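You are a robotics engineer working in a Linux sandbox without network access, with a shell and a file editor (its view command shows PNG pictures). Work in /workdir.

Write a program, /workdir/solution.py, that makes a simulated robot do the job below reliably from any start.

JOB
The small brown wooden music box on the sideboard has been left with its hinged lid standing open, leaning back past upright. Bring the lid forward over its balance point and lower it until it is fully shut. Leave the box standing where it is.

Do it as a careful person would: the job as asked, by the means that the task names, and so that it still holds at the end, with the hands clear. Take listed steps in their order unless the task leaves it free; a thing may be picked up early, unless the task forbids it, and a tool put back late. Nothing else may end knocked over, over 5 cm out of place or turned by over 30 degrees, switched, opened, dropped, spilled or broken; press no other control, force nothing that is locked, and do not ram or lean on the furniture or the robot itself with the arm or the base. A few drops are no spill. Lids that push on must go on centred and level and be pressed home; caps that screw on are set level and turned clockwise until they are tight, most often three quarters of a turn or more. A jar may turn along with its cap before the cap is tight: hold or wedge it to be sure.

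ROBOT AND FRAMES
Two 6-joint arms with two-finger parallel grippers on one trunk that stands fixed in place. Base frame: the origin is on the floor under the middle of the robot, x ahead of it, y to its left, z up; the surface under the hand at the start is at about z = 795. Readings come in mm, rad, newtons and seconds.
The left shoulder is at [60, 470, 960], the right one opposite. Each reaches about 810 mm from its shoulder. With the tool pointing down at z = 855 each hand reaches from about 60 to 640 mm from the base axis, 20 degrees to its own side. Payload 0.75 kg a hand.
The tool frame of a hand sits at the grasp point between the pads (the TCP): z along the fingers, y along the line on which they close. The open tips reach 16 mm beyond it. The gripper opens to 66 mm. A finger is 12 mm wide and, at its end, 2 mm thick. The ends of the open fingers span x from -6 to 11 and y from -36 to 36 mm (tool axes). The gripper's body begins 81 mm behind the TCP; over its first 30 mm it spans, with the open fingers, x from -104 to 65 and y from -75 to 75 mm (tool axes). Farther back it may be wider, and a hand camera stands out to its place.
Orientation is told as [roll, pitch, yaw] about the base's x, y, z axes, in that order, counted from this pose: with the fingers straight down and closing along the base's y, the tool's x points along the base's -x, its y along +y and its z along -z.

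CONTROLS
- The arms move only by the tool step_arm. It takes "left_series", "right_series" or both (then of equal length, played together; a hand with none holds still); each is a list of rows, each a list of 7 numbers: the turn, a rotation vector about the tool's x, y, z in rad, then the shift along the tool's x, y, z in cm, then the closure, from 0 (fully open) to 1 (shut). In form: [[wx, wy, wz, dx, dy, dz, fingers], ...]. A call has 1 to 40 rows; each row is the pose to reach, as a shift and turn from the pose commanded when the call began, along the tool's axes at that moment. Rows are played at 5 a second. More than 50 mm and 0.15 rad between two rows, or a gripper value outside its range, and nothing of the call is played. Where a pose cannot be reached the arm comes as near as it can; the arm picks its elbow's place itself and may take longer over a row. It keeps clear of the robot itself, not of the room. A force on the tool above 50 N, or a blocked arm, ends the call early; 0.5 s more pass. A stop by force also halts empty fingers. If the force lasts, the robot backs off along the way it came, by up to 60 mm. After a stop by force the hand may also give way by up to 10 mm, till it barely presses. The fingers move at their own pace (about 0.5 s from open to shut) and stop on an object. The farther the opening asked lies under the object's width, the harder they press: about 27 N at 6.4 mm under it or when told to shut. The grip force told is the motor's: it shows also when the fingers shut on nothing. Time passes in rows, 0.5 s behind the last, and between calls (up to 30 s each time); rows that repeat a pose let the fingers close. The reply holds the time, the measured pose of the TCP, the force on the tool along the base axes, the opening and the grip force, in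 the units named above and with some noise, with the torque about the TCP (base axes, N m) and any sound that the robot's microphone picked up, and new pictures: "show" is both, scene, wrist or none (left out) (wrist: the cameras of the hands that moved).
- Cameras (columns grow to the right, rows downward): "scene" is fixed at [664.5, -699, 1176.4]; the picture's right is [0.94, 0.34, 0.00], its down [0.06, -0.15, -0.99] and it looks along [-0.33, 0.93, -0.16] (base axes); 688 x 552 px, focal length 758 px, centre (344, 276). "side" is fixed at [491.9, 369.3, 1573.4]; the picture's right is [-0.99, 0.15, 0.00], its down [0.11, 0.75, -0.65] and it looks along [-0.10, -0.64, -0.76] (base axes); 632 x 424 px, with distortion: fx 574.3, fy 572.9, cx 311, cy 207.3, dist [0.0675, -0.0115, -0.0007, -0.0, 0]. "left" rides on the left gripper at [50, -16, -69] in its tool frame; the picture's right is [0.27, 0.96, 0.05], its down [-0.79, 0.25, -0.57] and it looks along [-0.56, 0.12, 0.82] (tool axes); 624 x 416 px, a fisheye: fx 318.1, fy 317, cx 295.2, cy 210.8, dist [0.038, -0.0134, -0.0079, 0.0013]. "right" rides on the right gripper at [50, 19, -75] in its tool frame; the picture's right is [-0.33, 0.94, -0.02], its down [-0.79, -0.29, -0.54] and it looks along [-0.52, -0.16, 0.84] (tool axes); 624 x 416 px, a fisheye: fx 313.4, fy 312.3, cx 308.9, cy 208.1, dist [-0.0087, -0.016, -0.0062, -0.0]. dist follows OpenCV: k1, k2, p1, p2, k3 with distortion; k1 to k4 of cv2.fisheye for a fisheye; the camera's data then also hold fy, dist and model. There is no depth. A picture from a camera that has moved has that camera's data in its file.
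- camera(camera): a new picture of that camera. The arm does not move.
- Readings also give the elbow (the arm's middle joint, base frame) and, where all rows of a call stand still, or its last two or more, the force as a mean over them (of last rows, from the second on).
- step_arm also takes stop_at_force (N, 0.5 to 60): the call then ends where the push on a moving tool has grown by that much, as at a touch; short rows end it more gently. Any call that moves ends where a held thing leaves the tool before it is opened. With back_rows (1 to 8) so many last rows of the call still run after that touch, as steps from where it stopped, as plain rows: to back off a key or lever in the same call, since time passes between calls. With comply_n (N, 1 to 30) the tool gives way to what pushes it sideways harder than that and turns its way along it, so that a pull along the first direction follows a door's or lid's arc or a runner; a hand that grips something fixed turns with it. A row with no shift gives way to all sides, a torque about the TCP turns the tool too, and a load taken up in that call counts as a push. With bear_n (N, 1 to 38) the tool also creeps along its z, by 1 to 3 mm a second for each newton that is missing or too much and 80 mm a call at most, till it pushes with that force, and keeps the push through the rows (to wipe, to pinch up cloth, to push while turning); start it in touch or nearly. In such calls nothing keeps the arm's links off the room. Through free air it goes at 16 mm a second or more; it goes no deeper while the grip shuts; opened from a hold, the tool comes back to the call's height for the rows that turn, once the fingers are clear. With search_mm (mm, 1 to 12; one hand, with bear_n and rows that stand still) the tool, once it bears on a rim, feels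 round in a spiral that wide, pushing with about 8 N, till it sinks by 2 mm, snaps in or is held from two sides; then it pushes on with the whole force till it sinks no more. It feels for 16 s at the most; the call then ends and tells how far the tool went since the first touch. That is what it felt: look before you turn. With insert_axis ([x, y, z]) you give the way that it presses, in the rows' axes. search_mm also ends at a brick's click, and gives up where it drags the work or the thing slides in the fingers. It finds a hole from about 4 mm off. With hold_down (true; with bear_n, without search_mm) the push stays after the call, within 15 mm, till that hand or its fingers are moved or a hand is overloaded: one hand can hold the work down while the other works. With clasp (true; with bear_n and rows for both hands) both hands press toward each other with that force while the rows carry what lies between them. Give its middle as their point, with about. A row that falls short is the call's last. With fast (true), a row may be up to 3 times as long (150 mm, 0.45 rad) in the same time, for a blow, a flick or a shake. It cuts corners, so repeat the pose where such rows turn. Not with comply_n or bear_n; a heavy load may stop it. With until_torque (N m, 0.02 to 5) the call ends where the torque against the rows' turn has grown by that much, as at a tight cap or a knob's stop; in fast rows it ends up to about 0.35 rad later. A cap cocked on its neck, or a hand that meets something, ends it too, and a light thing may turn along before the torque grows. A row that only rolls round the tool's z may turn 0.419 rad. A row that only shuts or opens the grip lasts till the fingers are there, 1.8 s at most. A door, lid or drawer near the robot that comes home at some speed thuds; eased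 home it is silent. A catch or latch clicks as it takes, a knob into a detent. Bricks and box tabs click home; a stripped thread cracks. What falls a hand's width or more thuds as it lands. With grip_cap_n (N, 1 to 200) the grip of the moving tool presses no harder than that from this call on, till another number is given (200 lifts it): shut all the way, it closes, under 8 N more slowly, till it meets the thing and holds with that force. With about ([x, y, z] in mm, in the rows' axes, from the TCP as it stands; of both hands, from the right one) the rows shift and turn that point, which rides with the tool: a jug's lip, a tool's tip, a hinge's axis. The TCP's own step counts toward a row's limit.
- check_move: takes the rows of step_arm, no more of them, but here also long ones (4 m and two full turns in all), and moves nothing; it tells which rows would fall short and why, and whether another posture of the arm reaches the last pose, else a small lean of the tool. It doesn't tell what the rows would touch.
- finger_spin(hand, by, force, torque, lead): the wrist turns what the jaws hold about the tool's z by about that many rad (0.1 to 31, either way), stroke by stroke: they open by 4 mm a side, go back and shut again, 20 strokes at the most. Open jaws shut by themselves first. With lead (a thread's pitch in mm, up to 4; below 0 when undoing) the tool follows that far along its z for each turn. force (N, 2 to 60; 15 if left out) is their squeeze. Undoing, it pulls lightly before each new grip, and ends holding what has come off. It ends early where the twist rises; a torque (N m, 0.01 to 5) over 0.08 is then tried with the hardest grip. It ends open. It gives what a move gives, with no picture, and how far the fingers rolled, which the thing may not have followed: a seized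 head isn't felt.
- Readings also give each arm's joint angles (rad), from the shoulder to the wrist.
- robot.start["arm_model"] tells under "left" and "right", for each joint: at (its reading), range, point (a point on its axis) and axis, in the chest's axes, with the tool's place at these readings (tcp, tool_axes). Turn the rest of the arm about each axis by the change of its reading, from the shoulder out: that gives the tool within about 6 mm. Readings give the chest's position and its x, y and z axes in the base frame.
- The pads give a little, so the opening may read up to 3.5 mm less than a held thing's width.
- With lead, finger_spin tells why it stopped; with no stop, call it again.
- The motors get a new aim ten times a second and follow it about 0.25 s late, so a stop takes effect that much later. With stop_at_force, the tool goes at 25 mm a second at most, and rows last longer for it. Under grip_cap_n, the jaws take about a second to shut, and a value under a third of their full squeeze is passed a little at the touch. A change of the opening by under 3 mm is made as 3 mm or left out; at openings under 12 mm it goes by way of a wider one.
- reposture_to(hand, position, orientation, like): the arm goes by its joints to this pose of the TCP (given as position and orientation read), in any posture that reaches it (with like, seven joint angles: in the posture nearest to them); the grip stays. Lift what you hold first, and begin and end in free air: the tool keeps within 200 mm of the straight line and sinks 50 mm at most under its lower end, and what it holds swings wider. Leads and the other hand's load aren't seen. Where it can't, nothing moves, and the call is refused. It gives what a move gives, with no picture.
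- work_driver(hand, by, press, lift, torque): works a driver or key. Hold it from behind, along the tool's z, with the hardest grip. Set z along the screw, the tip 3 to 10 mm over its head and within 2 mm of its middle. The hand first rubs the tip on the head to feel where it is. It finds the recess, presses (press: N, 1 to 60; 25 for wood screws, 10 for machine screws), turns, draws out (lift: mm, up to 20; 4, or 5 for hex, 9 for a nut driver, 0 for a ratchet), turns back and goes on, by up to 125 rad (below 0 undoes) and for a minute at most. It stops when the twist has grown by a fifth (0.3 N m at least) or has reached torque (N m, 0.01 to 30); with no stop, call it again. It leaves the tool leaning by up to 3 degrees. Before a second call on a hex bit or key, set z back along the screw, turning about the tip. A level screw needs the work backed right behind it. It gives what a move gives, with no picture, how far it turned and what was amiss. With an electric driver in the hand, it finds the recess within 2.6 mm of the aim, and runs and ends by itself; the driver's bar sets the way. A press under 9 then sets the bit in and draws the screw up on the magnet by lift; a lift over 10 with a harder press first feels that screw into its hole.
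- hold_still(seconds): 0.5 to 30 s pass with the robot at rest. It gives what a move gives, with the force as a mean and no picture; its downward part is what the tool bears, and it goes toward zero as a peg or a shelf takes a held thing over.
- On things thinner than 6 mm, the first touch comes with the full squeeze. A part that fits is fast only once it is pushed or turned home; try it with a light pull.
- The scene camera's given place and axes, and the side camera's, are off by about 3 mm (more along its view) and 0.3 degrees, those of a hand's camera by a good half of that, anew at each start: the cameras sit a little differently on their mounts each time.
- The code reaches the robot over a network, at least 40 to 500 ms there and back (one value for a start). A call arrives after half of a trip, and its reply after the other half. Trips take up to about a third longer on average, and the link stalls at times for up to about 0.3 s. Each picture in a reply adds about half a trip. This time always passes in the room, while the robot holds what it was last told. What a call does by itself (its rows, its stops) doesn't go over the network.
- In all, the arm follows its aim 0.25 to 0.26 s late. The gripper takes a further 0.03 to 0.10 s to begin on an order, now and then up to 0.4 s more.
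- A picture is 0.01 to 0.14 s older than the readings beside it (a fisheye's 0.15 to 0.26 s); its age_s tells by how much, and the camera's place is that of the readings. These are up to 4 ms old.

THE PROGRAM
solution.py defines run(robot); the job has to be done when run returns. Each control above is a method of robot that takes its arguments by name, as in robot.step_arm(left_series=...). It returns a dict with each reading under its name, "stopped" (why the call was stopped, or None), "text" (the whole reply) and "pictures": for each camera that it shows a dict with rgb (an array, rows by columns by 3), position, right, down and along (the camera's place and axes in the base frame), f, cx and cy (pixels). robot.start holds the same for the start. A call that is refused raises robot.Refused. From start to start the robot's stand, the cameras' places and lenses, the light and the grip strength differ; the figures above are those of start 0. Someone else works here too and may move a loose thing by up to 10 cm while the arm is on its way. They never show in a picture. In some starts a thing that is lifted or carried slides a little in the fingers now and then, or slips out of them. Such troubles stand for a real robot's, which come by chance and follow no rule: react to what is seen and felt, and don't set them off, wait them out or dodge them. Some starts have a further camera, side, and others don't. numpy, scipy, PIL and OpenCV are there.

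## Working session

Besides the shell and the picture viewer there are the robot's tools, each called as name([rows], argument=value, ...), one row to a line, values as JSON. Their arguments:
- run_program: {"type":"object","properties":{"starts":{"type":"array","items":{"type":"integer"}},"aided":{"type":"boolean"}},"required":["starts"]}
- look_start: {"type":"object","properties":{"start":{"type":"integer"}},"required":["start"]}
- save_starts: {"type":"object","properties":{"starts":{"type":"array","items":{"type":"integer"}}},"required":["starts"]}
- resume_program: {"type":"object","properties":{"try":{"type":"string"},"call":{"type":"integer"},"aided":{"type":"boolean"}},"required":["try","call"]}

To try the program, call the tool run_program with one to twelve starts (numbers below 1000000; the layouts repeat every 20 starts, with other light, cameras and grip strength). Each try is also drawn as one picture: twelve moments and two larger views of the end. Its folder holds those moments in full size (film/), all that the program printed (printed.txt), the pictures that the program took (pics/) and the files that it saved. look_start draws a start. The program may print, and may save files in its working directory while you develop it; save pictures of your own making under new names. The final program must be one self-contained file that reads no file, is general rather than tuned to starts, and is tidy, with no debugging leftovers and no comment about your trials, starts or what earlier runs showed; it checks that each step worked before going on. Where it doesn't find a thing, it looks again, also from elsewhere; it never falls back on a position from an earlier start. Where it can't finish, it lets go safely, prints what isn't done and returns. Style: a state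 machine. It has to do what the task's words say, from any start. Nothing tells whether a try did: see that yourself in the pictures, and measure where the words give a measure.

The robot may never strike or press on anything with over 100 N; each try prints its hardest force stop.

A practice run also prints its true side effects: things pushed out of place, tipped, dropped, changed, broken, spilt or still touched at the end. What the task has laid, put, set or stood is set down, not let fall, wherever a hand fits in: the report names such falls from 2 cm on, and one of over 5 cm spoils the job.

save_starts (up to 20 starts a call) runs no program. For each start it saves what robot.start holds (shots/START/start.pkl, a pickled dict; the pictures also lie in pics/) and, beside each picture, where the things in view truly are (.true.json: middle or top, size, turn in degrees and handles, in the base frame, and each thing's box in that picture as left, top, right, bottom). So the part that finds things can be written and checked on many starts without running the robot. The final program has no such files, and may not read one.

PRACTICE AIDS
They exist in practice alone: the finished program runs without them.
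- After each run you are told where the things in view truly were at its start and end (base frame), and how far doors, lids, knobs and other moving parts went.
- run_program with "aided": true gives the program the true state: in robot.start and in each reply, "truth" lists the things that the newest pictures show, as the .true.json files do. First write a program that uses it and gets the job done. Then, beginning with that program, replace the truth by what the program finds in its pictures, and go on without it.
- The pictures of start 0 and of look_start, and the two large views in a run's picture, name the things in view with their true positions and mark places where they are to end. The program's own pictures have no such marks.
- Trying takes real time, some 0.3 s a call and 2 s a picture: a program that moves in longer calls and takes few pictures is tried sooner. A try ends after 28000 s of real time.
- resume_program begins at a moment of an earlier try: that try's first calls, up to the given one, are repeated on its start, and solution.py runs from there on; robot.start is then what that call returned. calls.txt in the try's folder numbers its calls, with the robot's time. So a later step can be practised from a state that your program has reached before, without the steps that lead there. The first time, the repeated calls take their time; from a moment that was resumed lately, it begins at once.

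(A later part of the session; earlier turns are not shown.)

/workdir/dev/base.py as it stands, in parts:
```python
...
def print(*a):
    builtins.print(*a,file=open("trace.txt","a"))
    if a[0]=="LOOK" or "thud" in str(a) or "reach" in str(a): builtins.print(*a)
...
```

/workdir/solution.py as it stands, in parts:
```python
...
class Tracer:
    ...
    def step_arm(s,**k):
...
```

run_program(starts=[200,203,207,210,213,215], aided=true)

```text
start 200: the program ran to its end; ended at 113 s after 74 calls; force stops 0; side effects: none; picture: runs/007_start200/film.png
truly, at the start (base frame, mm): music box lid middle [566.0, -66.0, 927.0], turned to 100.0 degrees (shut 0.0, open 100.0); music box crank middle [491.0, -143.0, 824.0], turned to 0.0 degrees (shut 0.0, open 360.0); music box drum middle [525.0, -51.0, 847.0], turned to 0.0 degrees (shut 0.0, open 360.0); music box middle [509.0, -45.0, 835.0], turned -111.0 degrees; framed print middle [620.0, 316.0, 901.0], turned -59.0 degrees
truly, at the end (base frame, mm): music box lid middle [504.0, -44.0, 882.0], turned to -0.0 degrees (shut 0.0, open 100.0); music box crank middle [490.0, -144.0, 824.0], turned to -0.0 degrees (shut 0.0, open 360.0); framed print middle [620.0, 316.0, 901.0], turned -59.0 degrees; music box middle [508.0, -46.0, 835.0], turned -111.0 degrees
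truly, parts that move: music box lid turns from 0 (shut) to 100 (open) degrees: 100 at the start, -0 to 100 on the way, -0 at the end; music box crank turns from 0 (shut) to 360 (open) degrees: 0 at the start, 0 to 0 on the way, -0 at the end; music box drum turns from 0 (shut) to 360 (open) degrees: 0 at the start, 0 to 0 on the way, -0 at the end; east sideboard drawer slides from 0 (shut) to 297 (open) mm: 0 at the start, 0 to 0 on the way, 0 at the end
The box is at [528. -51. 882.], its lid at 100 degrees.
right lean 35.0 cams 4
ease ['heard: thud']
Done: the lid is shut, and the box is seen within 7 mm of where it stood.

start 203: the program ran to its end; ended at 90 s after 69 calls; force stops 0; side effects: none; picture: runs/007_start203/film.png
truly, at the start (base frame, mm): music box lid middle [550.0, -66.0, 947.0], turned to 92.9 degrees (shut 0.0, open 100.0); music box crank middle [446.0, -92.0, 842.0], turned to -0.0 degrees (shut 0.0, open 360.0); music box drum middle [529.0, -35.0, 864.0], turned to 0.0 degrees (shut 0.0, open 360.0); music box middle [518.0, -20.0, 853.0], turned -145.0 degrees; framed print middle [645.0, 345.0, 921.0], turned -35.0 degrees; east sideboard drawer middle [487.0, -60.0, 696.0], slid to 0.0 (shut 0.0, open 300.0)
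truly, at the end (base frame, mm): music box lid middle [516.0, -16.0, 899.0], turned to -0.0 degrees (shut 0.0, open 100.0); music box crank middle [446.0, -92.0, 842.0], turned to -0.0 degrees (shut 0.0, open 360.0); music box middle [518.0, -20.0, 853.0], turned -145.0 degrees; framed print middle [645.0, 345.0, 921.0], turned -35.0 degrees
truly, parts that move: music box lid turns from 0 (shut) to 100 (open) degrees: 92.9 at the start, -0 to 92.9 on the way, -0 at the end; music box crank turns from 0 (shut) to 360 (open) degrees: -0 at the start, -0 to -0 on the way, -0 at the end; music box drum turns from 0 (shut) to 360 (open) degrees: 0 at the start, -0.4 to 0 on the way, -0.3 at the end; east sideboard drawer slides from 0 (shut) to 300 (open) mm: 0 at the start, 0 to 0 on the way, 0 at the end
The box is at [527. -35. 898.], its lid at 93 degrees.
right lean 30.0 cams 4
Done: the lid is shut, and the box is seen within 1 mm of where it stood.

start 207: the program ran to its end; ended at 100 s after 72 calls; force stops 0; side effects: none; picture: runs/007_start207/film.png
truly, at the start (base frame, mm): music box lid middle [498.0, -52.0, 831.0], turned to 100.0 degrees (shut 0.0, open 100.0); music box crank middle [433.0, -126.0, 739.0], turned to 0.0 degrees (shut 0.0, open 360.0); music box drum middle [460.0, -40.0, 759.0], turned to 0.0 degrees (shut 0.0, open 360.0); music box middle [445.0, -35.0, 749.0], turned -107.0 degrees; framed print middle [527.0, 290.0, 810.0], turned -38.0 degrees; east sideboard drawer middle [401.0, -74.0, 609.0], slid to 0.0 (shut 0.0, open 268.0)
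truly, at the end (base frame, mm): music box lid middle [441.0, -34.0, 789.0], turned to -0.0 degrees (shut 0.0, open 100.0); framed print middle [527.0, 290.0, 810.0], turned -38.0 degrees; music box crank middle [433.0, -126.0, 739.0], turned to -0.0 degrees (shut 0.0, open 360.0); music box middle [445.0, -35.0, 749.0], turned -107.0 degrees
truly, parts that move: music box lid turns from 0 (shut) to 100 (open) degrees: 100 at the start, -0 to 100 on the way, -0 at the end; music box crank turns from 0 (shut) to 360 (open) degrees: 0 at the start, 0 to 0 on the way, -0 at the end; music box drum turns from 0 (shut) to 360 (open) degrees: 0 at the start, 0 to 0 on the way, -0 at the end; east sideboard drawer slides from 0 (shut) to 268 (open) mm: 0 at the start, 0 to 0 on the way, 0 at the end
The box is at [459. -37. 785.], its lid at 100 degrees.
right lean 10.0 cams 4
Done: the lid is shut, and the box is seen within 3 mm of where it stood.

start 210: the program ran to its end; ended at 89 s after 72 calls; force stops 0; side effects: none; picture: runs/007_start210/film.png
truly, at the start (base frame, mm): music box lid middle [502.0, 6.0, 911.0], turned to 100.0 degrees (shut 0.0, open 100.0); music box crank middle [443.0, -86.0, 808.0], turned to 0.0 degrees (shut 0.0, open 360.0); music box drum middle [458.0, 12.0, 831.0], turned to 0.0 degrees (shut 0.0, open 360.0); framed print middle [562.0, 357.0, 883.0], turned -63.0 degrees; music box middle [441.0, 15.0, 820.0], turned -98.0 degrees; preserve jar lid middle [654.0, 219.0, 874.0], turned 163.0 degrees; preserve jar middle [654.0, 219.0, 829.0], turned 163.0 degrees
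truly, at the end (base frame, mm): music box lid middle [436.0, 15.0, 866.0], turned to -0.0 degrees (shut 0.0, open 100.0); music box crank middle [443.0, -86.0, 808.0], turned to 0.0 degrees (shut 0.0, open 360.0); framed print middle [562.0, 357.0, 883.0], turned -63.0 degrees; music box middle [441.0, 15.0, 820.0], turned -98.0 degrees; preserve jar lid middle [654.0, 219.0, 874.0], turned 163.0 degrees
truly, parts that move: music box lid turns from 0 (shut) to 100 (open) degrees: 100 at the start, -0 to 100 on the way, -0 at the end; music box crank turns from 0 (shut) to 360 (open) degrees: 0 at the start, 0 to 0 on the way, 0 at the end; music box drum turns from 0 (shut) to 360 (open) degrees: 0 at the start, 0 to 0 on the way, 0 at the end; east sideboard drawer slides from 0 (shut) to 290 (open) mm: 0 at the start, 0 to 0 on the way, 0 at the end
The box is at [454.  11. 863.], its lid at 100 degrees.
right lean 30.0 cams 4
Done: the lid is shut, and the box is seen within 3 mm of where it stood.

start 213: the program ran to its end; ended at 123 s after 73 calls; force stops 0; side effects: none; picture: runs/007_start213/film.png
truly, at the start (base frame, mm): music box lid middle [527.0, -33.0, 928.0], turned to 100.0 degrees (shut 0.0, open 100.0); music box crank middle [475.0, -133.0, 821.0], turned to -0.0 degrees (shut 0.0, open 360.0); music box drum middle [482.0, -30.0, 845.0], turned to 0.0 degrees (shut 0.0, open 360.0); music box middle [463.0, -29.0, 834.0], turned -94.0 degrees; framed print middle [546.0, 357.0, 899.0], turned -100.0 degrees
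truly, at the end (base frame, mm): music box lid middle [459.0, -28.0, 880.0], turned to -0.0 degrees (shut 0.0, open 100.0); music box crank middle [475.0, -133.0, 821.0], turned to -0.0 degrees (shut 0.0, open 360.0); framed print middle [546.0, 357.0, 899.0], turned -100.0 degrees; music box middle [463.0, -29.0, 834.0], turned -94.0 degrees
truly, parts that move: music box lid turns from 0 (shut) to 100 (open) degrees: 100 at the start, -0 to 100 on the way, -0 at the end; music box crank turns from 0 (shut) to 360 (open) degrees: -0 at the start, -0 to -0 on the way, -0 at the end; music box drum turns from 0 (shut) to 360 (open) degrees: 0 at the start, 0 to 0 on the way, -0 at the end
The box is at [481. -33. 873.], its lid at 99 degrees.
right lean 35.0 cams 4
Done: the lid is shut, and the box is seen within 4 mm of where it stood.

start 215: the program ran to its end; ended at 102 s after 69 calls; force stops 0; side effects: none; picture: runs/007_start215/film.png
truly, at the start (base frame, mm): music box lid middle [500.0, -15.0, 850.0], turned to 100.0 degrees (shut 0.0, open 100.0); music box drum middle [463.0, -33.0, 775.0], turned to 0.0 degrees (shut 0.0, open 360.0); music box crank middle [504.0, -115.0, 754.0], turned to 0.0 degrees (shut 0.0, open 360.0); music box middle [449.0, -40.0, 765.0], turned -64.0 degrees; preserve jar lid middle [600.0, -330.0, 836.0], turned 158.0 degrees; preserve jar middle [600.0, -330.0, 783.0], turned 158.0 degrees; framed print middle [525.0, 299.0, 825.0], turned -129.0 degrees
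truly, at the end (base frame, mm): music box lid middle [445.0, -42.0, 808.0], turned to -0.0 degrees (shut 0.0, open 100.0); framed print middle [525.0, 299.0, 825.0], turned -129.0 degrees; music box middle [449.0, -40.0, 765.0], turned -64.0 degrees; music box crank middle [504.0, -116.0, 754.0], turned to -0.0 degrees (shut 0.0, open 360.0); preserve jar lid middle [600.0, -330.0, 836.0], turned 158.0 degrees; preserve jar middle [600.0, -330.0, 783.0], turned 158.0 degrees
truly, parts that move: music box lid turns from 0 (shut) to 100 (open) degrees: 100 at the start, -0 to 100 on the way, -0 at the end; music box drum turns from 0 (shut) to 360 (open) degrees: 0 at the start, 0 to 0 on the way, 0 at the end; music box crank turns from 0 (shut) to 360 (open) degrees: 0 at the start, 0 to 0 on the way, -0 at the end
The box is at [459. -37. 797.], its lid at 101 degrees.
left lean 20.0 cams 4
Done: the lid is shut, and the box is seen within 2 mm of where it stood.
```

View /workdir/runs/007_start200/film.png

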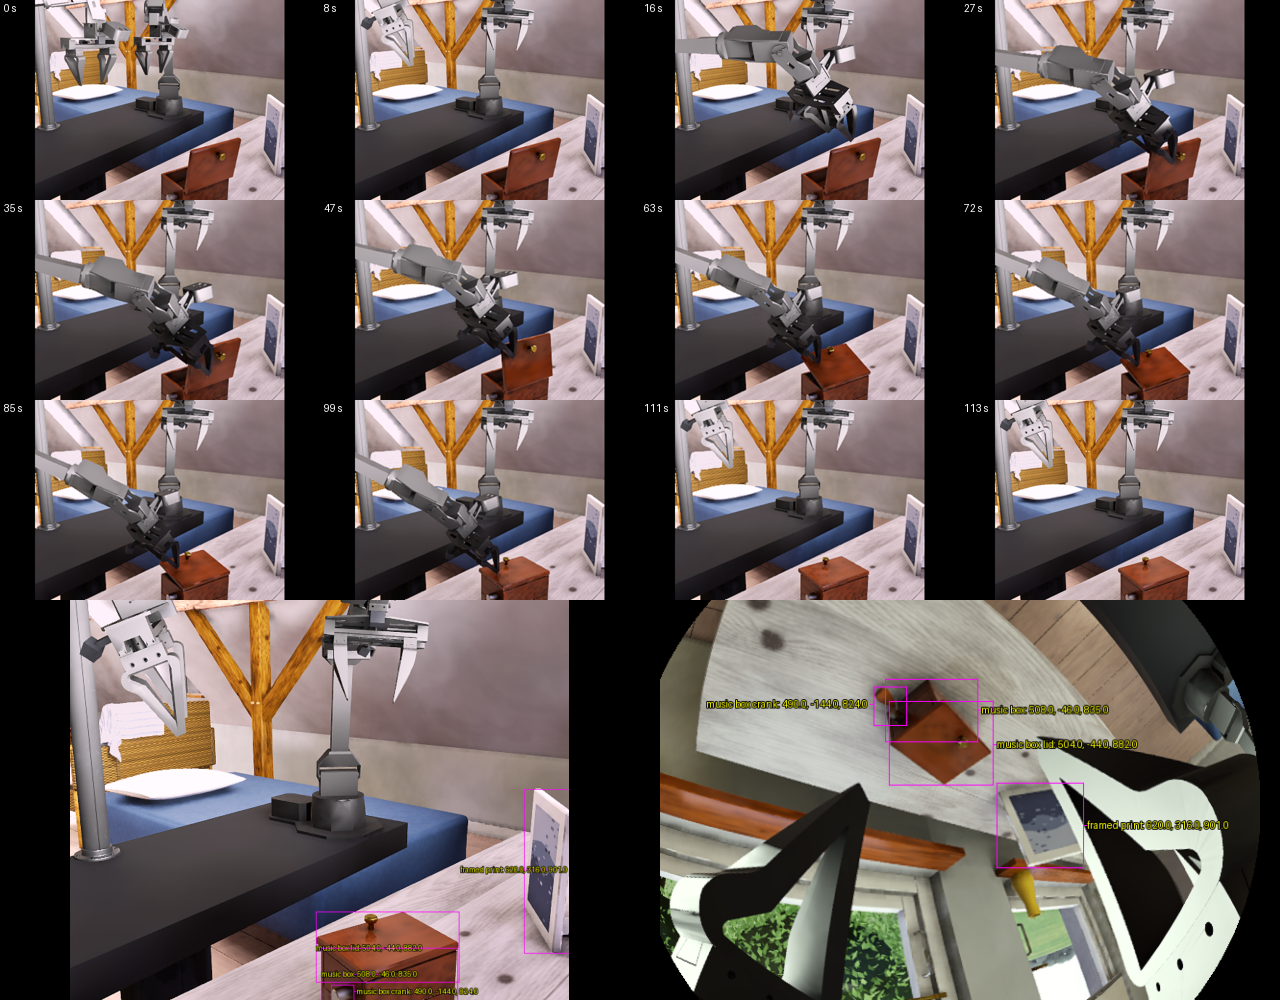

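```bash
cd /workdir && cut -c1-170 runs/007_start200/trace.txt; python3 -c "
import pickle
d=pickle.load(open('runs/007_start200/pics.pkl','rb'))
print(d['pics'][0][1].keys())"; grep -h "^hook" runs/007_start21[35]/trace.txt | cut -c1-100
```

```text
aim [528. -51. 884.]
survey l t 4.9 p [ 368.2  128.8 1171.6] err [-0.4  0.8 -3.9] F [-4.6, 5.1, -5.8] lid 100.0 [509.0, -45.0, 835.0] -111.0 []
survey r t 7.5 p [ 356.  -209.  1161.9] err [ 3.3  1.2 -9.9] F [6.1, 6.1, 1.0] lid 100.0 [509.0, -45.0, 835.0] -111.0 []
box [557.42 -62.2  881.88  -0.36 131.32  91.14  80.2    1.74] {'scene': np.float64(0.6407246715007356), 'right': np.float64(0.843452664398824), 'left': np.float64(0.91271
check ['right_series'] every row is in reach
hover r t 15.5 p [ 552.6 -112.4 1017.2] err [-3.3 -0.3 -0.6] F [-20.7, -10.7, -5.3] lid 100.0 [509.0, -45.0, 835.0] -111.0 []
hook r t 19.3 p [ 552.6 -112.3 1017.3] err [-3.3 -0.2 -0.5] F [-20.5, -11.8, -5.5] lid 100.0 [509.0, -45.0, 835.0] -111.0 []
hook r t 20.6 p [ 555.6 -112.  1010.7] err [-3.  -0.   0.7] F [-20.7, -11.6, -4.1] lid 100.0 [509.0, -45.0, 835.0] -111.0 []
hook r t 21.8 p [ 558.4 -111.2 1007.8] err [-0.5  0.9  6.7] F [2.3, 1.5, 6.9] lid 100.0 [509.0, -45.0, 835.0] -111.0 []
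hook r t 23.2 p [ 557.3 -111.6  991.9] err [0.4 1.2 4. ] F [5.6, 2.9, 6.9] lid 100.0 [509.0, -45.0, 835.0] -111.0 []
hook r t 24.5 p [ 556.  -112.3  982.9] err [0.1 0.9 1.9] F [7.4, 3.7, 6.3] lid 100.0 [509.0, -45.0, 835.0] -111.0 []
hook r t 25.7 p [ 556.4 -112.4  979.4] err [0.6 0.6 4.6] F [5.1, 1.8, 6.2] lid 100.0 [509.0, -45.0, 835.0] -111.0 []
hook r t 26.9 p [ 556.9 -112.2  971.9] err [1.4 0.6 7. ] F [3.6, 2.0, 6.3] lid 100.0 [509.0, -45.0, 835.0] -111.0 []
hook r t 28.1 p [ 555.1 -113.   961.1] err [ 0.4 -0.3  6.7] F [4.4, 0.8, 6.3] lid 100.0 [509.0, -45.0, 835.0] -111.0 []
hook r t 29.4 p [ 556.3 -112.2  952.6] err [ 0.9 -0.2  6.4] F [4.4, 1.8, 5.9] lid 100.0 [509.0, -45.0, 835.0] -111.0 []
tip r t 33.4 p [ 551.4 -110.6  945.5] err [ 1.2 -0.5 -1.7] F [9.3, 4.1, 4.0] lid 100.0 [509.0, -45.0, 835.0] -111.0 []
tip r t 35.0 p [ 547.1 -107.6  943.2] err [  2.1   0.4 -11.5] F [14.8, 9.5, 0.4] lid 100.0 [509.0, -45.0, 835.0] -111.0 []
tip r t 36.6 p [ 541.2 -105.9  945. ] err [  2.    0.9 -19.7] F [20.6, 11.6, -1.4] lid 100.0 [509.0, -45.0, 835.0] -111.0 []
tip r t 38.2 p [ 536.6 -105.1  954.7] err [  2.3   0.5 -19.3] F [15.1, 8.7, -1.8] lid 100.0 [509.0, -45.0, 835.0] -111.0 []
tip r t 39.7 p [ 530.6 -103.   957.9] err [  1.5   0.4 -18.4] F [20.4, 12.7, 0.0] lid 100.0 [509.0, -45.0, 835.0] -111.0 []
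tip r t 40.9 p [ 526.4 -101.5  957.8] err [  1.6   0.  -19. ] F [21.3, 12.9, 0.7] lid 100.0 [509.0, -45.0, 835.0] -111.0 []
tip r t 42.3 p [521.2 -99.5 959.2] err [  2.4  -0.6 -19.5] F [22.6, 12.3, -1.1] lid 96.8 [509.0, -45.0, 835.0] -111.0 []
tip r t 43.8 p [514.5 -97.1 961.1] err [  2.5  -1.1 -19. ] F [22.1, 11.4, 0.6] lid 92.0 [509.0, -45.0, 835.0] -111.0 []
tip r t 45.2 p [508.4 -94.6 962.2] err [  2.9  -1.4 -18. ] F [21.2, 12.4, -0.2] lid 87.2 [509.0, -45.0, 835.0] -111.0 []
tip r t 46.7 p [501.8 -91.8 962.1] err [  2.8  -1.2 -16.8] F [21.2, 12.0, 0.5] lid 81.5 [509.0, -45.0, 835.0] -111.0 []
tip r t 48.1 p [494.8 -88.9 961.1] err [  1.9  -0.6 -15.8] F [18.3, 11.7, 1.0] lid 74.9 [509.0, -45.0, 835.0] -111.0 []
tip r t 49.5 p [489.9 -86.8 958.6] err [  2.3  -0.2 -15.7] F [19.1, 12.2, 1.2] lid 69.8 [509.0, -45.0, 835.0] -111.0 []
tip r t 51.0 p [484.1 -84.9 956.6] err [  1.8   0.2 -15.5] F [18.2, 12.7, -0.4] lid 64.3 [509.0, -45.0, 835.0] -111.0 []
lower r t 54.8 p [478.1 -83.6 953.9] err [  1.2  -0.2 -15.3] F [18.2, 11.4, -0.4] lid 58.4 [509.0, -45.0, 835.0] -111.0 []
lower r t 56.3 p [474.1 -81.5 951. ] err [  2.   -0.4 -14.7] F [17.6, 12.3, -0.9] lid 53.7 [509.0, -45.0, 835.0] -111.0 []
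lower r t 57.8 p [468.3 -79.5 946.9] err [  1.8  -0.5 -14.4] F [17.7, 12.8, -0.5] lid 46.8 [509.0, -45.0, 835.0] -111.0 []
lower r t 59.2 p [462.9 -77.6 941.8] err [  1.1  -0.5 -14.9] F [16.3, 13.4, -1.2] lid 40.1 [509.0, -45.0, 835.0] -111.0 []
lower r t 60.6 p [459.3 -75.1 938.3] err [  1.2   0.3 -14. ] F [16.6, 11.5, -0.4] lid 35.1 [509.0, -45.0, 835.0] -111.0 []
lower r t 62.0 p [455.4 -75.6 931.7] err [  1.1  -0.9 -14.7] F [15.6, 12.5, -1.3] lid 28.2 [509.0, -45.0, 835.0] -111.0 []
lower r t 63.5 p [452.2 -72.7 928.8] err [  1.2  -0.2 -12.5] F [16.1, 11.4, -0.6] lid 24.1 [509.0, -45.0, 835.0] -111.0 []
lower r t 64.9 p [449.9 -72.5 924.4] err [  0.9  -0.2 -11.4] F [14.2, 11.7, 0.0] lid 19.5 [509.0, -45.0, 835.0] -111.0 []
ease r t 69.5 p [449.9 -72.1 923.8] err [ 1.   0.3 -9. ] F [13.4, 10.8, 0.2] lid 19.0 [509.0, -45.0, 835.0] -111.0 []
ease r t 71.7 p [449.3 -72.6 921.5] err [ 0.6 -0.  -8.4] F [12.8, 10.4, 0.4] lid 17.2 [509.0, -45.0, 835.0] -111.0 []
ease r t 74.0 p [449.2 -72.4 920.8] err [ 0.6  0.3 -6.1] F [10.1, 10.4, 1.5] lid 16.3 [509.0, -45.0, 835.0] -111.0 []
ease r t 76.2 p [449.1 -72.4 920. ] err [ 0.6  0.4 -3.9] F [8.3, 6.4, 2.2] lid 15.3 [509.0, -45.0, 835.0] -111.0 []
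ease r t 78.5 p [448.9 -72.5 919. ] err [ 0.6  0.5 -1.9] F [8.0, 7.1, 1.3] lid 14.4 [509.0, -45.0, 835.0] -111.0 []
ease r t 80.8 p [448.2 -72.8 916.7] err [ 0.   0.3 -1.2] F [4.5, 3.6, 1.7] lid 12.7 [509.0, -45.0, 835.0] -111.0 []
ease r t 83.1 p [448.3 -72.7 916.2] err [0.2 0.5 1.3] F [4.1, 1.9, 3.8] lid 12.1 [509.0, -45.0, 835.0] -111.0 []
ease r t 85.3 p [448.5 -72.5 915.7] err [0.6 0.9 3.8] F [2.4, 1.3, 5.3] lid 11.5 [509.0, -45.0, 835.0] -111.0 []
ease r t 87.5 p [448.5 -72.1 915. ] err [0.7 1.4 6.1] F [3.4, 3.0, 5.7] lid 11.0 [509.0, -45.0, 835.0] -111.0 []
ease r t 89.8 p [448.1 -72.7 913. ] err [0.4 0.9 7.1] F [1.5, 1.3, 4.3] lid 9.2 [509.0, -45.0, 835.0] -111.0 []
ease r t 92.0 p [448.2 -72.6 912. ] err [0.7 1.2 9.1] F [2.7, 2.6, 6.0] lid 8.2 [509.0, -45.0, 835.0] -111.0 []
ease r t 94.3 p [448.  -72.6 908.3] err [0.6 1.3 8.4] F [3.0, 2.4, 6.5] lid 4.5 [509.0, -45.0, 835.0] -111.0 []
ease r t 96.5 p [448.2 -72.4 905.4] err [0.9 1.7 8.5] F [3.0, 2.1, 6.4] lid 1.5 [509.0, -45.0, 835.0] -111.0 []
ease r t 98.8 p [448.4 -72.2 903.6] err [1.3 2.  9.7] F [3.6, 4.1, 9.3] lid -0.0 [509.0, -44.0, 835.0] -111.0 ['heard: thud']
ease r t 101.0 p [448.7 -72.  903.6] err [ 1.7  2.3 12.7] F [0.8, 0.7, 10.2] lid -0.0 [509.0, -44.0, 835.0] -110.0 []
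ease r t 103.4 p [449.3 -71.6 903.6] err [ 2.5  2.9 15.7] F [1.4, 1.7, 11.5] lid -0.0 [510.0, -44.0, 835.0] -110.0 []
verify r t 105.4 p [446.4 -73.9 909.5] err [ -3.3  -2.3 -18.2] F [-2.1, -1.9, -8.3] lid -0.0 [508.0, -46.0, 835.0] -111.0 []
verify r t 107.2 p [ 449.8  -71.6 1022.5] err [  0.1  -0.  -21.8] F [0.0, -1.5, -8.7] lid -0.0 [508.0, -46.0, 835.0] -111.0 []
verify l t 108.4 p [ 369.5  127.4 1170.9] err [ 1.5 -0.6 -2.4] F [10.0, -10.5, 12.4] lid -0.0 [508.0, -46.0, 835.0] -111.0 []
verify r t 111.1 p [ 355.  -209.4 1158.1] err [  3.    1.  -11.5] F [1.1, 2.6, -8.8] lid -0.0 [508.0, -46.0, 835.0] -111.0 []
dict_keys(['stopped', 'text', 'taken', 'truth', 'pictures'])
hook r t 21.8 p [ 527.8  -84.5 1018.1] err [-0.9 -0.2  1.8] F [-21.3, -12.6, -6.5] lid 100.0 [463.0,
hook r t 23.1 p [ 528.4  -83.7 1012.4] err [-1.1  0.4  5.6] F [3.2, 2.1, 5.7] lid 100.0 [463.0, -29.
hook r t 24.5 p [ 529.3  -84.1 1001.1] err [-0.5  0.5  5.8] F [3.3, 1.9, 5.8] lid 100.0 [463.0, -29.
hook r t 25.9 p [529.3 -84.1 992.7] err [-0.   0.7  6.3] F [2.4, 2.5, 5.9] lid 100.0 [463.0, -29.0, 
hook r t 27.3 p [528.2 -84.6 980.9] err [-0.7  0.4  3.2] F [5.1, 3.4, 6.1] lid 100.0 [463.0, -29.0, 
hook r t 28.6 p [529.2 -84.3 978.7] err [-0.1  0.4  6.8] F [2.1, 1.3, 6.7] lid 100.0 [463.0, -29.0, 
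hook r t 30.1 p [529.2 -84.2 967.8] err [0.2 0.5 6.4] F [2.7, 1.9, 5.8] lid 100.0 [463.0, -29.0, 834
hook r t 31.5 p [528.5 -84.5 958.9] err [-0.1  0.3  5.8] F [2.3, 1.3, 6.1] lid 100.0 [463.0, -29.0, 
hook r t 32.9 p [529.7 -84.  951.7] err [0.9 0.7 6.3] F [3.1, 1.9, 6.2] lid 100.0 [463.0, -29.0, 834
hook l t 19.7 p [480.4  19.5 932. ] err [-1.6 -0.8  3.9] F [-19.4, 20.7, -4.5] lid 100.0 [449.0, -40
hook l t 20.9 p [483.6  19.2 925.7] err [ 0.3 -1.8  8.9] F [2.8, -4.6, 7.1] lid 100.0 [449.0, -40.0,
hook l t 22.3 p [482.7  20.1 913.6] err [ 0.7 -1.8  9.6] F [3.6, -4.0, 5.9] lid 100.0 [449.0, -40.0,
hook l t 23.6 p [482.3  20.3 904. ] err [ 0.8 -1.8  9.5] F [4.2, -3.9, 6.2] lid 100.0 [449.0, -40.0,
hook l t 24.8 p [482.   20.5 895.2] err [ 0.8 -1.7  9.1] F [3.2, -3.1, 6.1] lid 100.0 [449.0, -40.0,
hook l t 26.0 p [481.9  20.6 887.7] err [ 0.7 -1.4  9.5] F [4.3, -3.9, 5.9] lid 100.0 [449.0, -40.0,
hook l t 27.3 p [482.3  20.3 879.3] err [ 1.  -1.5  9.4] F [4.4, -3.7, 5.6] lid 100.0 [449.0, -40.0,
hook l t 28.5 p [482.3  20.3 871.3] err [ 1.2 -1.6  9.5] F [2.8, -3.8, 5.9] lid 100.0 [449.0, -40.0,
hook l t 29.7 p [482.   20.6 862.4] err [ 1.2 -1.3  8.9] F [3.6, -4.6, 5.7] lid 100.0 [449.0, -40.0,
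```

```bash
cd /workdir && sed -n 55,70p runs/007_start200/calls.txt; cat > dev/thud.py <<'EOF'
import numpy as np
from scipy.spatial.transform import Rotation
def run(robot):
    s=robot.start
    side=min(('left','right'),key=lambda k:s[k+'_position'][2])
    R=Rotation.from_euler('xyz',s[side+'_orientation']).as_matrix()@np.diag([-1.,1,-1])
    o=np.array(s[side+'_position'])-[60,470 if side=='left' else -470,960];o/=np.linalg.norm(o)
    d=np.array([0,0,-1.])+o*o[2];d/=np.linalg.norm(d)
    for dist,speed in PLAN:
        n=int(round(dist/speed*5))
        r=robot.step_arm(**{side+'_series':[[0,0,0,*(R.T@d*dist*k/n/10).tolist(),0] for k in range(1,n+1)]})
        T={t['name']:t for t in r.get('truth') or []}
        print(dist,speed,r[side+'_position'],r[side+'_ft_force'],r[side+'_joint angles'],T.get('music box lid',{}).get('now'),'thud' in r['text'])
EOF
(cat dev/thud.py; echo "PLAN=[(.5,2.5)]*30") > solution.py
```

```text
55 78.5 s step_arm
56 80.8 s step_arm
57 83.1 s step_arm
58 85.3 s step_arm
59 87.5 s step_arm
60 89.8 s step_arm
61 92.0 s step_arm
62 94.3 s step_arm
63 96.5 s step_arm
64 98.8 s step_arm
65 101.0 s step_arm
66 103.4 s step_arm
67 105.4 s step_arm
68 107.2 s step_arm
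69 108.4 s step_arm
70 111.1 s step_arm
```

resume_program(try="007_start200", call=60, aided=true)

```text
start 200: the program ran to its end; ended at 121 s after 30 calls; force stops 0; side effects: music box lid is still touched; picture: runs/008_start200/film.png
truly, at the start (base frame, mm): music box lid middle [566.0, -66.0, 927.0], turned to 100.0 degrees (shut 0.0, open 100.0); music box crank middle [491.0, -143.0, 824.0], turned to 0.0 degrees (shut 0.0, open 360.0); music box drum middle [525.0, -51.0, 847.0], turned to 0.0 degrees (shut 0.0, open 360.0); music box middle [509.0, -45.0, 835.0], turned -111.0 degrees; framed print middle [620.0, 316.0, 901.0], turned -59.0 degrees
truly, at the end (base frame, mm): music box lid middle [505.0, -42.0, 882.0], turned to -0.0 degrees (shut 0.0, open 100.0); music box drum middle [526.0, -50.0, 847.0], turned to 0.1 degrees (shut 0.0, open 360.0); music box middle [510.0, -44.0, 835.0], turned -110.0 degrees; music box crank middle [492.0, -142.0, 824.0], turned to 0.0 degrees (shut 0.0, open 360.0); east sideboard drawer middle [466.0, -100.0, 677.0], slid to 0.0 (shut 0.0, open 297.0); framed print middle [620.0, 316.0, 901.0], turned -59.0 degrees
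truly, parts that move: music box lid turns from 0 (shut) to 100 (open) degrees: 100 at the start, -0 to 100 on the way, -0 at the end; music box crank turns from 0 (shut) to 360 (open) degrees: 0 at the start, 0 to 0 on the way, 0 at the end; music box drum turns from 0 (shut) to 360 (open) degrees: 0 at the start, 0 to 0.1 on the way, 0.1 at the end; east sideboard drawer slides from 0 (shut) to 297 (open) mm: 0 at the start, 0 to 0 on the way, 0 at the end
2.3, 910.4] [2.5, 1.6, 6.6] [0.719, 0.426, 0.0, 1.62, 0.433, 0.545, -0.836] 6.8 False
0.5 2.5 [448.4, -72.3, 910.4] [1.7, 1.9, 6.5] [0.719, 0.426, 0.0, 1.62, 0.433, 0.545, -0.836] 6.7 False
0.5 2.5 [447.7, -73.0, 909.2] [2.9, 2.2, 6.9] [0.719, 0.426, 0.0, 1.625, 0.435, 0.539, -0.84] 5.2 False
0.5 2.5 [447.7, -73.0, 909.2] [3.3, 2.7, 5.1] [0.719, 0.426, 0.0, 1.625, 0.435, 0.539, -0.84] 5.2 False
0.5 2.5 [447.9, -72.9, 908.9] [2.5, -0.3, 6.5] [0.719, 0.426, 0.0, 1.625, 0.435, 0.539, -0.84] 4.9 False
0.5 2.5 [448.1, -73.0, 908.2] [0.9, 1.1, 6.0] [0.719, 0.428, 0.0, 1.625, 0.435, 0.538, -0.84] 4.3 False
0.5 2.5 [448.2, -72.9, 907.8] [2.0, 1.9, 6.1] [0.719, 0.428, 0.0, 1.625, 0.436, 0.538, -0.84] 4.0 False
0.5 2.5 [448.3, -72.8, 907.3] [1.4, 0.8, 7.7] [0.719, 0.429, 0.0, 1.625, 0.436, 0.536, -0.84] 3.5 False
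0.5 2.5 [447.8, -73.3, 905.7] [1.0, 0.5, 6.9] [0.719, 0.429, 0.0, 1.628, 0.44, 0.532, -0.843] 2.1 False
0.5 2.5 [447.8, -73.3, 905.5] [1.4, 0.7, 6.8] [0.719, 0.429, 0.0, 1.628, 0.44, 0.532, -0.843] 1.8 False
0.5 2.5 [448.0, -73.1, 905.2] [3.4, 2.0, 6.5] [0.719, 0.431, 0.0, 1.628, 0.442, 0.531, -0.845] 1.6 False
0.5 2.5 [448.0, -73.1, 905.2] [3.1, 0.8, 6.9] [0.719, 0.431, 0.0, 1.628, 0.442, 0.531, -0.845] 1.5 False
0.5 2.5 [448.1, -72.6, 903.8] [2.9, 1.7, 6.6] [0.719, 0.433, 0.0, 1.628, 0.443, 0.529, -0.848] 0.1 False
0.5 2.5 [448.1, -72.6, 903.8] [3.2, 1.6, 6.6] [0.719, 0.435, 0.0, 1.628, 0.443, 0.529, -0.848] -0.0 False
0.5 2.5 [448.2, -72.6, 903.5] [5.1, 2.8, 8.1] [0.719, 0.435, 0.0, 1.63, 0.447, 0.525, -0.852] -0.0 False
0.5 2.5 [448.3, -72.5, 903.5] [3.4, 2.6, 7.2] [0.719, 0.435, 0.0, 1.632, 0.449, 0.522, -0.853] -0.0 False
0.5 2.5 [448.3, -72.5, 903.5] [4.5, 2.0, 9.7] [0.719, 0.435, 0.0, 1.632, 0.449, 0.522, -0.853] -0.0 False
0.5 2.5 [448.4, -72.4, 903.5] [2.7, 1.7, 9.8] [0.719, 0.433, 0.0, 1.632, 0.45, 0.52, -0.857] -0.0 False
0.5 2.5 [448.4, -72.4, 903.5] [3.4, 1.6, 9.1] [0.719, 0.433, 0.0, 1.632, 0.45, 0.52, -0.857] -0.0 False
0.5 2.5 [448.5, -72.3, 903.5] [2.1, 1.2, 8.8] [0.719, 0.433, 0.0, 1.634, 0.452, 0.518, -0.859] -0.0 False
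0.5 2.5 [448.5, -72.3, 903.5] [2.3, 1.8, 9.3] [0.719, 0.433, 0.0, 1.634, 0.452, 0.518, -0.859] -0.0 False
0.5 2.5 [448.5, -72.3, 903.9] [1.5, 0.8, 9.3] [0.719, 0.435, 0.0, 1.634, 0.454, 0.517, -0.86] -0.0 False
0.5 2.5 [448.6, -72.2, 903.7] [3.8, 1.5, 10.0] [0.719, 0.435, 0.0, 1.635, 0.456, 0.513, -0.864] -0.0 False
0.5 2.5 [448.7, -72.1, 903.7] [3.1, 1.8, 10.2] [0.719, 0.435, 0.0, 1.635, 0.457, 0.511, -0.866] -0.0 False
```

```bash
cd /workdir && (cat dev/thud.py; echo "PLAN=[(12,10)]") > solution.py
```

```text
(no output)
```

resume_program(try="007_start200", call=60, aided=true)

```text
start 200: the program ran to its end; ended at 92 s after 1 calls; force stops 0; side effects: music box lid is still touched; picture: runs/009_start200/film.png
truly, at the start (base frame, mm): music box lid middle [566.0, -66.0, 927.0], turned to 100.0 degrees (shut 0.0, open 100.0); music box crank middle [491.0, -143.0, 824.0], turned to 0.0 degrees (shut 0.0, open 360.0); music box drum middle [525.0, -51.0, 847.0], turned to 0.0 degrees (shut 0.0, open 360.0); music box middle [509.0, -45.0, 835.0], turned -111.0 degrees; framed print middle [620.0, 316.0, 901.0], turned -59.0 degrees
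truly, at the end (base frame, mm): music box lid middle [505.0, -43.0, 882.0], turned to -0.0 degrees (shut 0.0, open 100.0); music box middle [509.0, -44.0, 835.0], turned -111.0 degrees; music box crank middle [491.0, -143.0, 824.0], turned to -0.0 degrees (shut 0.0, open 360.0); east sideboard drawer middle [466.0, -100.0, 677.0], slid to 0.0 (shut 0.0, open 297.0); framed print middle [620.0, 316.0, 901.0], turned -59.0 degrees
truly, parts that move: music box lid turns from 0 (shut) to 100 (open) degrees: 100 at the start, -0 to 100 on the way, -0 at the end; music box crank turns from 0 (shut) to 360 (open) degrees: 0 at the start, 0 to 0 on the way, -0 at the end; music box drum turns from 0 (shut) to 360 (open) degrees: 0 at the start, 0 to 0 on the way, -0 at the end; east sideboard drawer slides from 0 (shut) to 297 (open) mm: 0 at the start, 0 to 0 on the way, 0 at the end
12 10 [447.7, -72.7, 903.6] [3.9, 3.2, 8.6] [0.719, 0.433, 0.0, 1.634, 0.45, 0.522, -0.859] -0.0 True
```

```bash
cd /workdir && (cat dev/final.py dev/wrap.py; echo "DROP=('side',);EASE_SPEED=0.6") > solution.py
```

```text
(no output)
```

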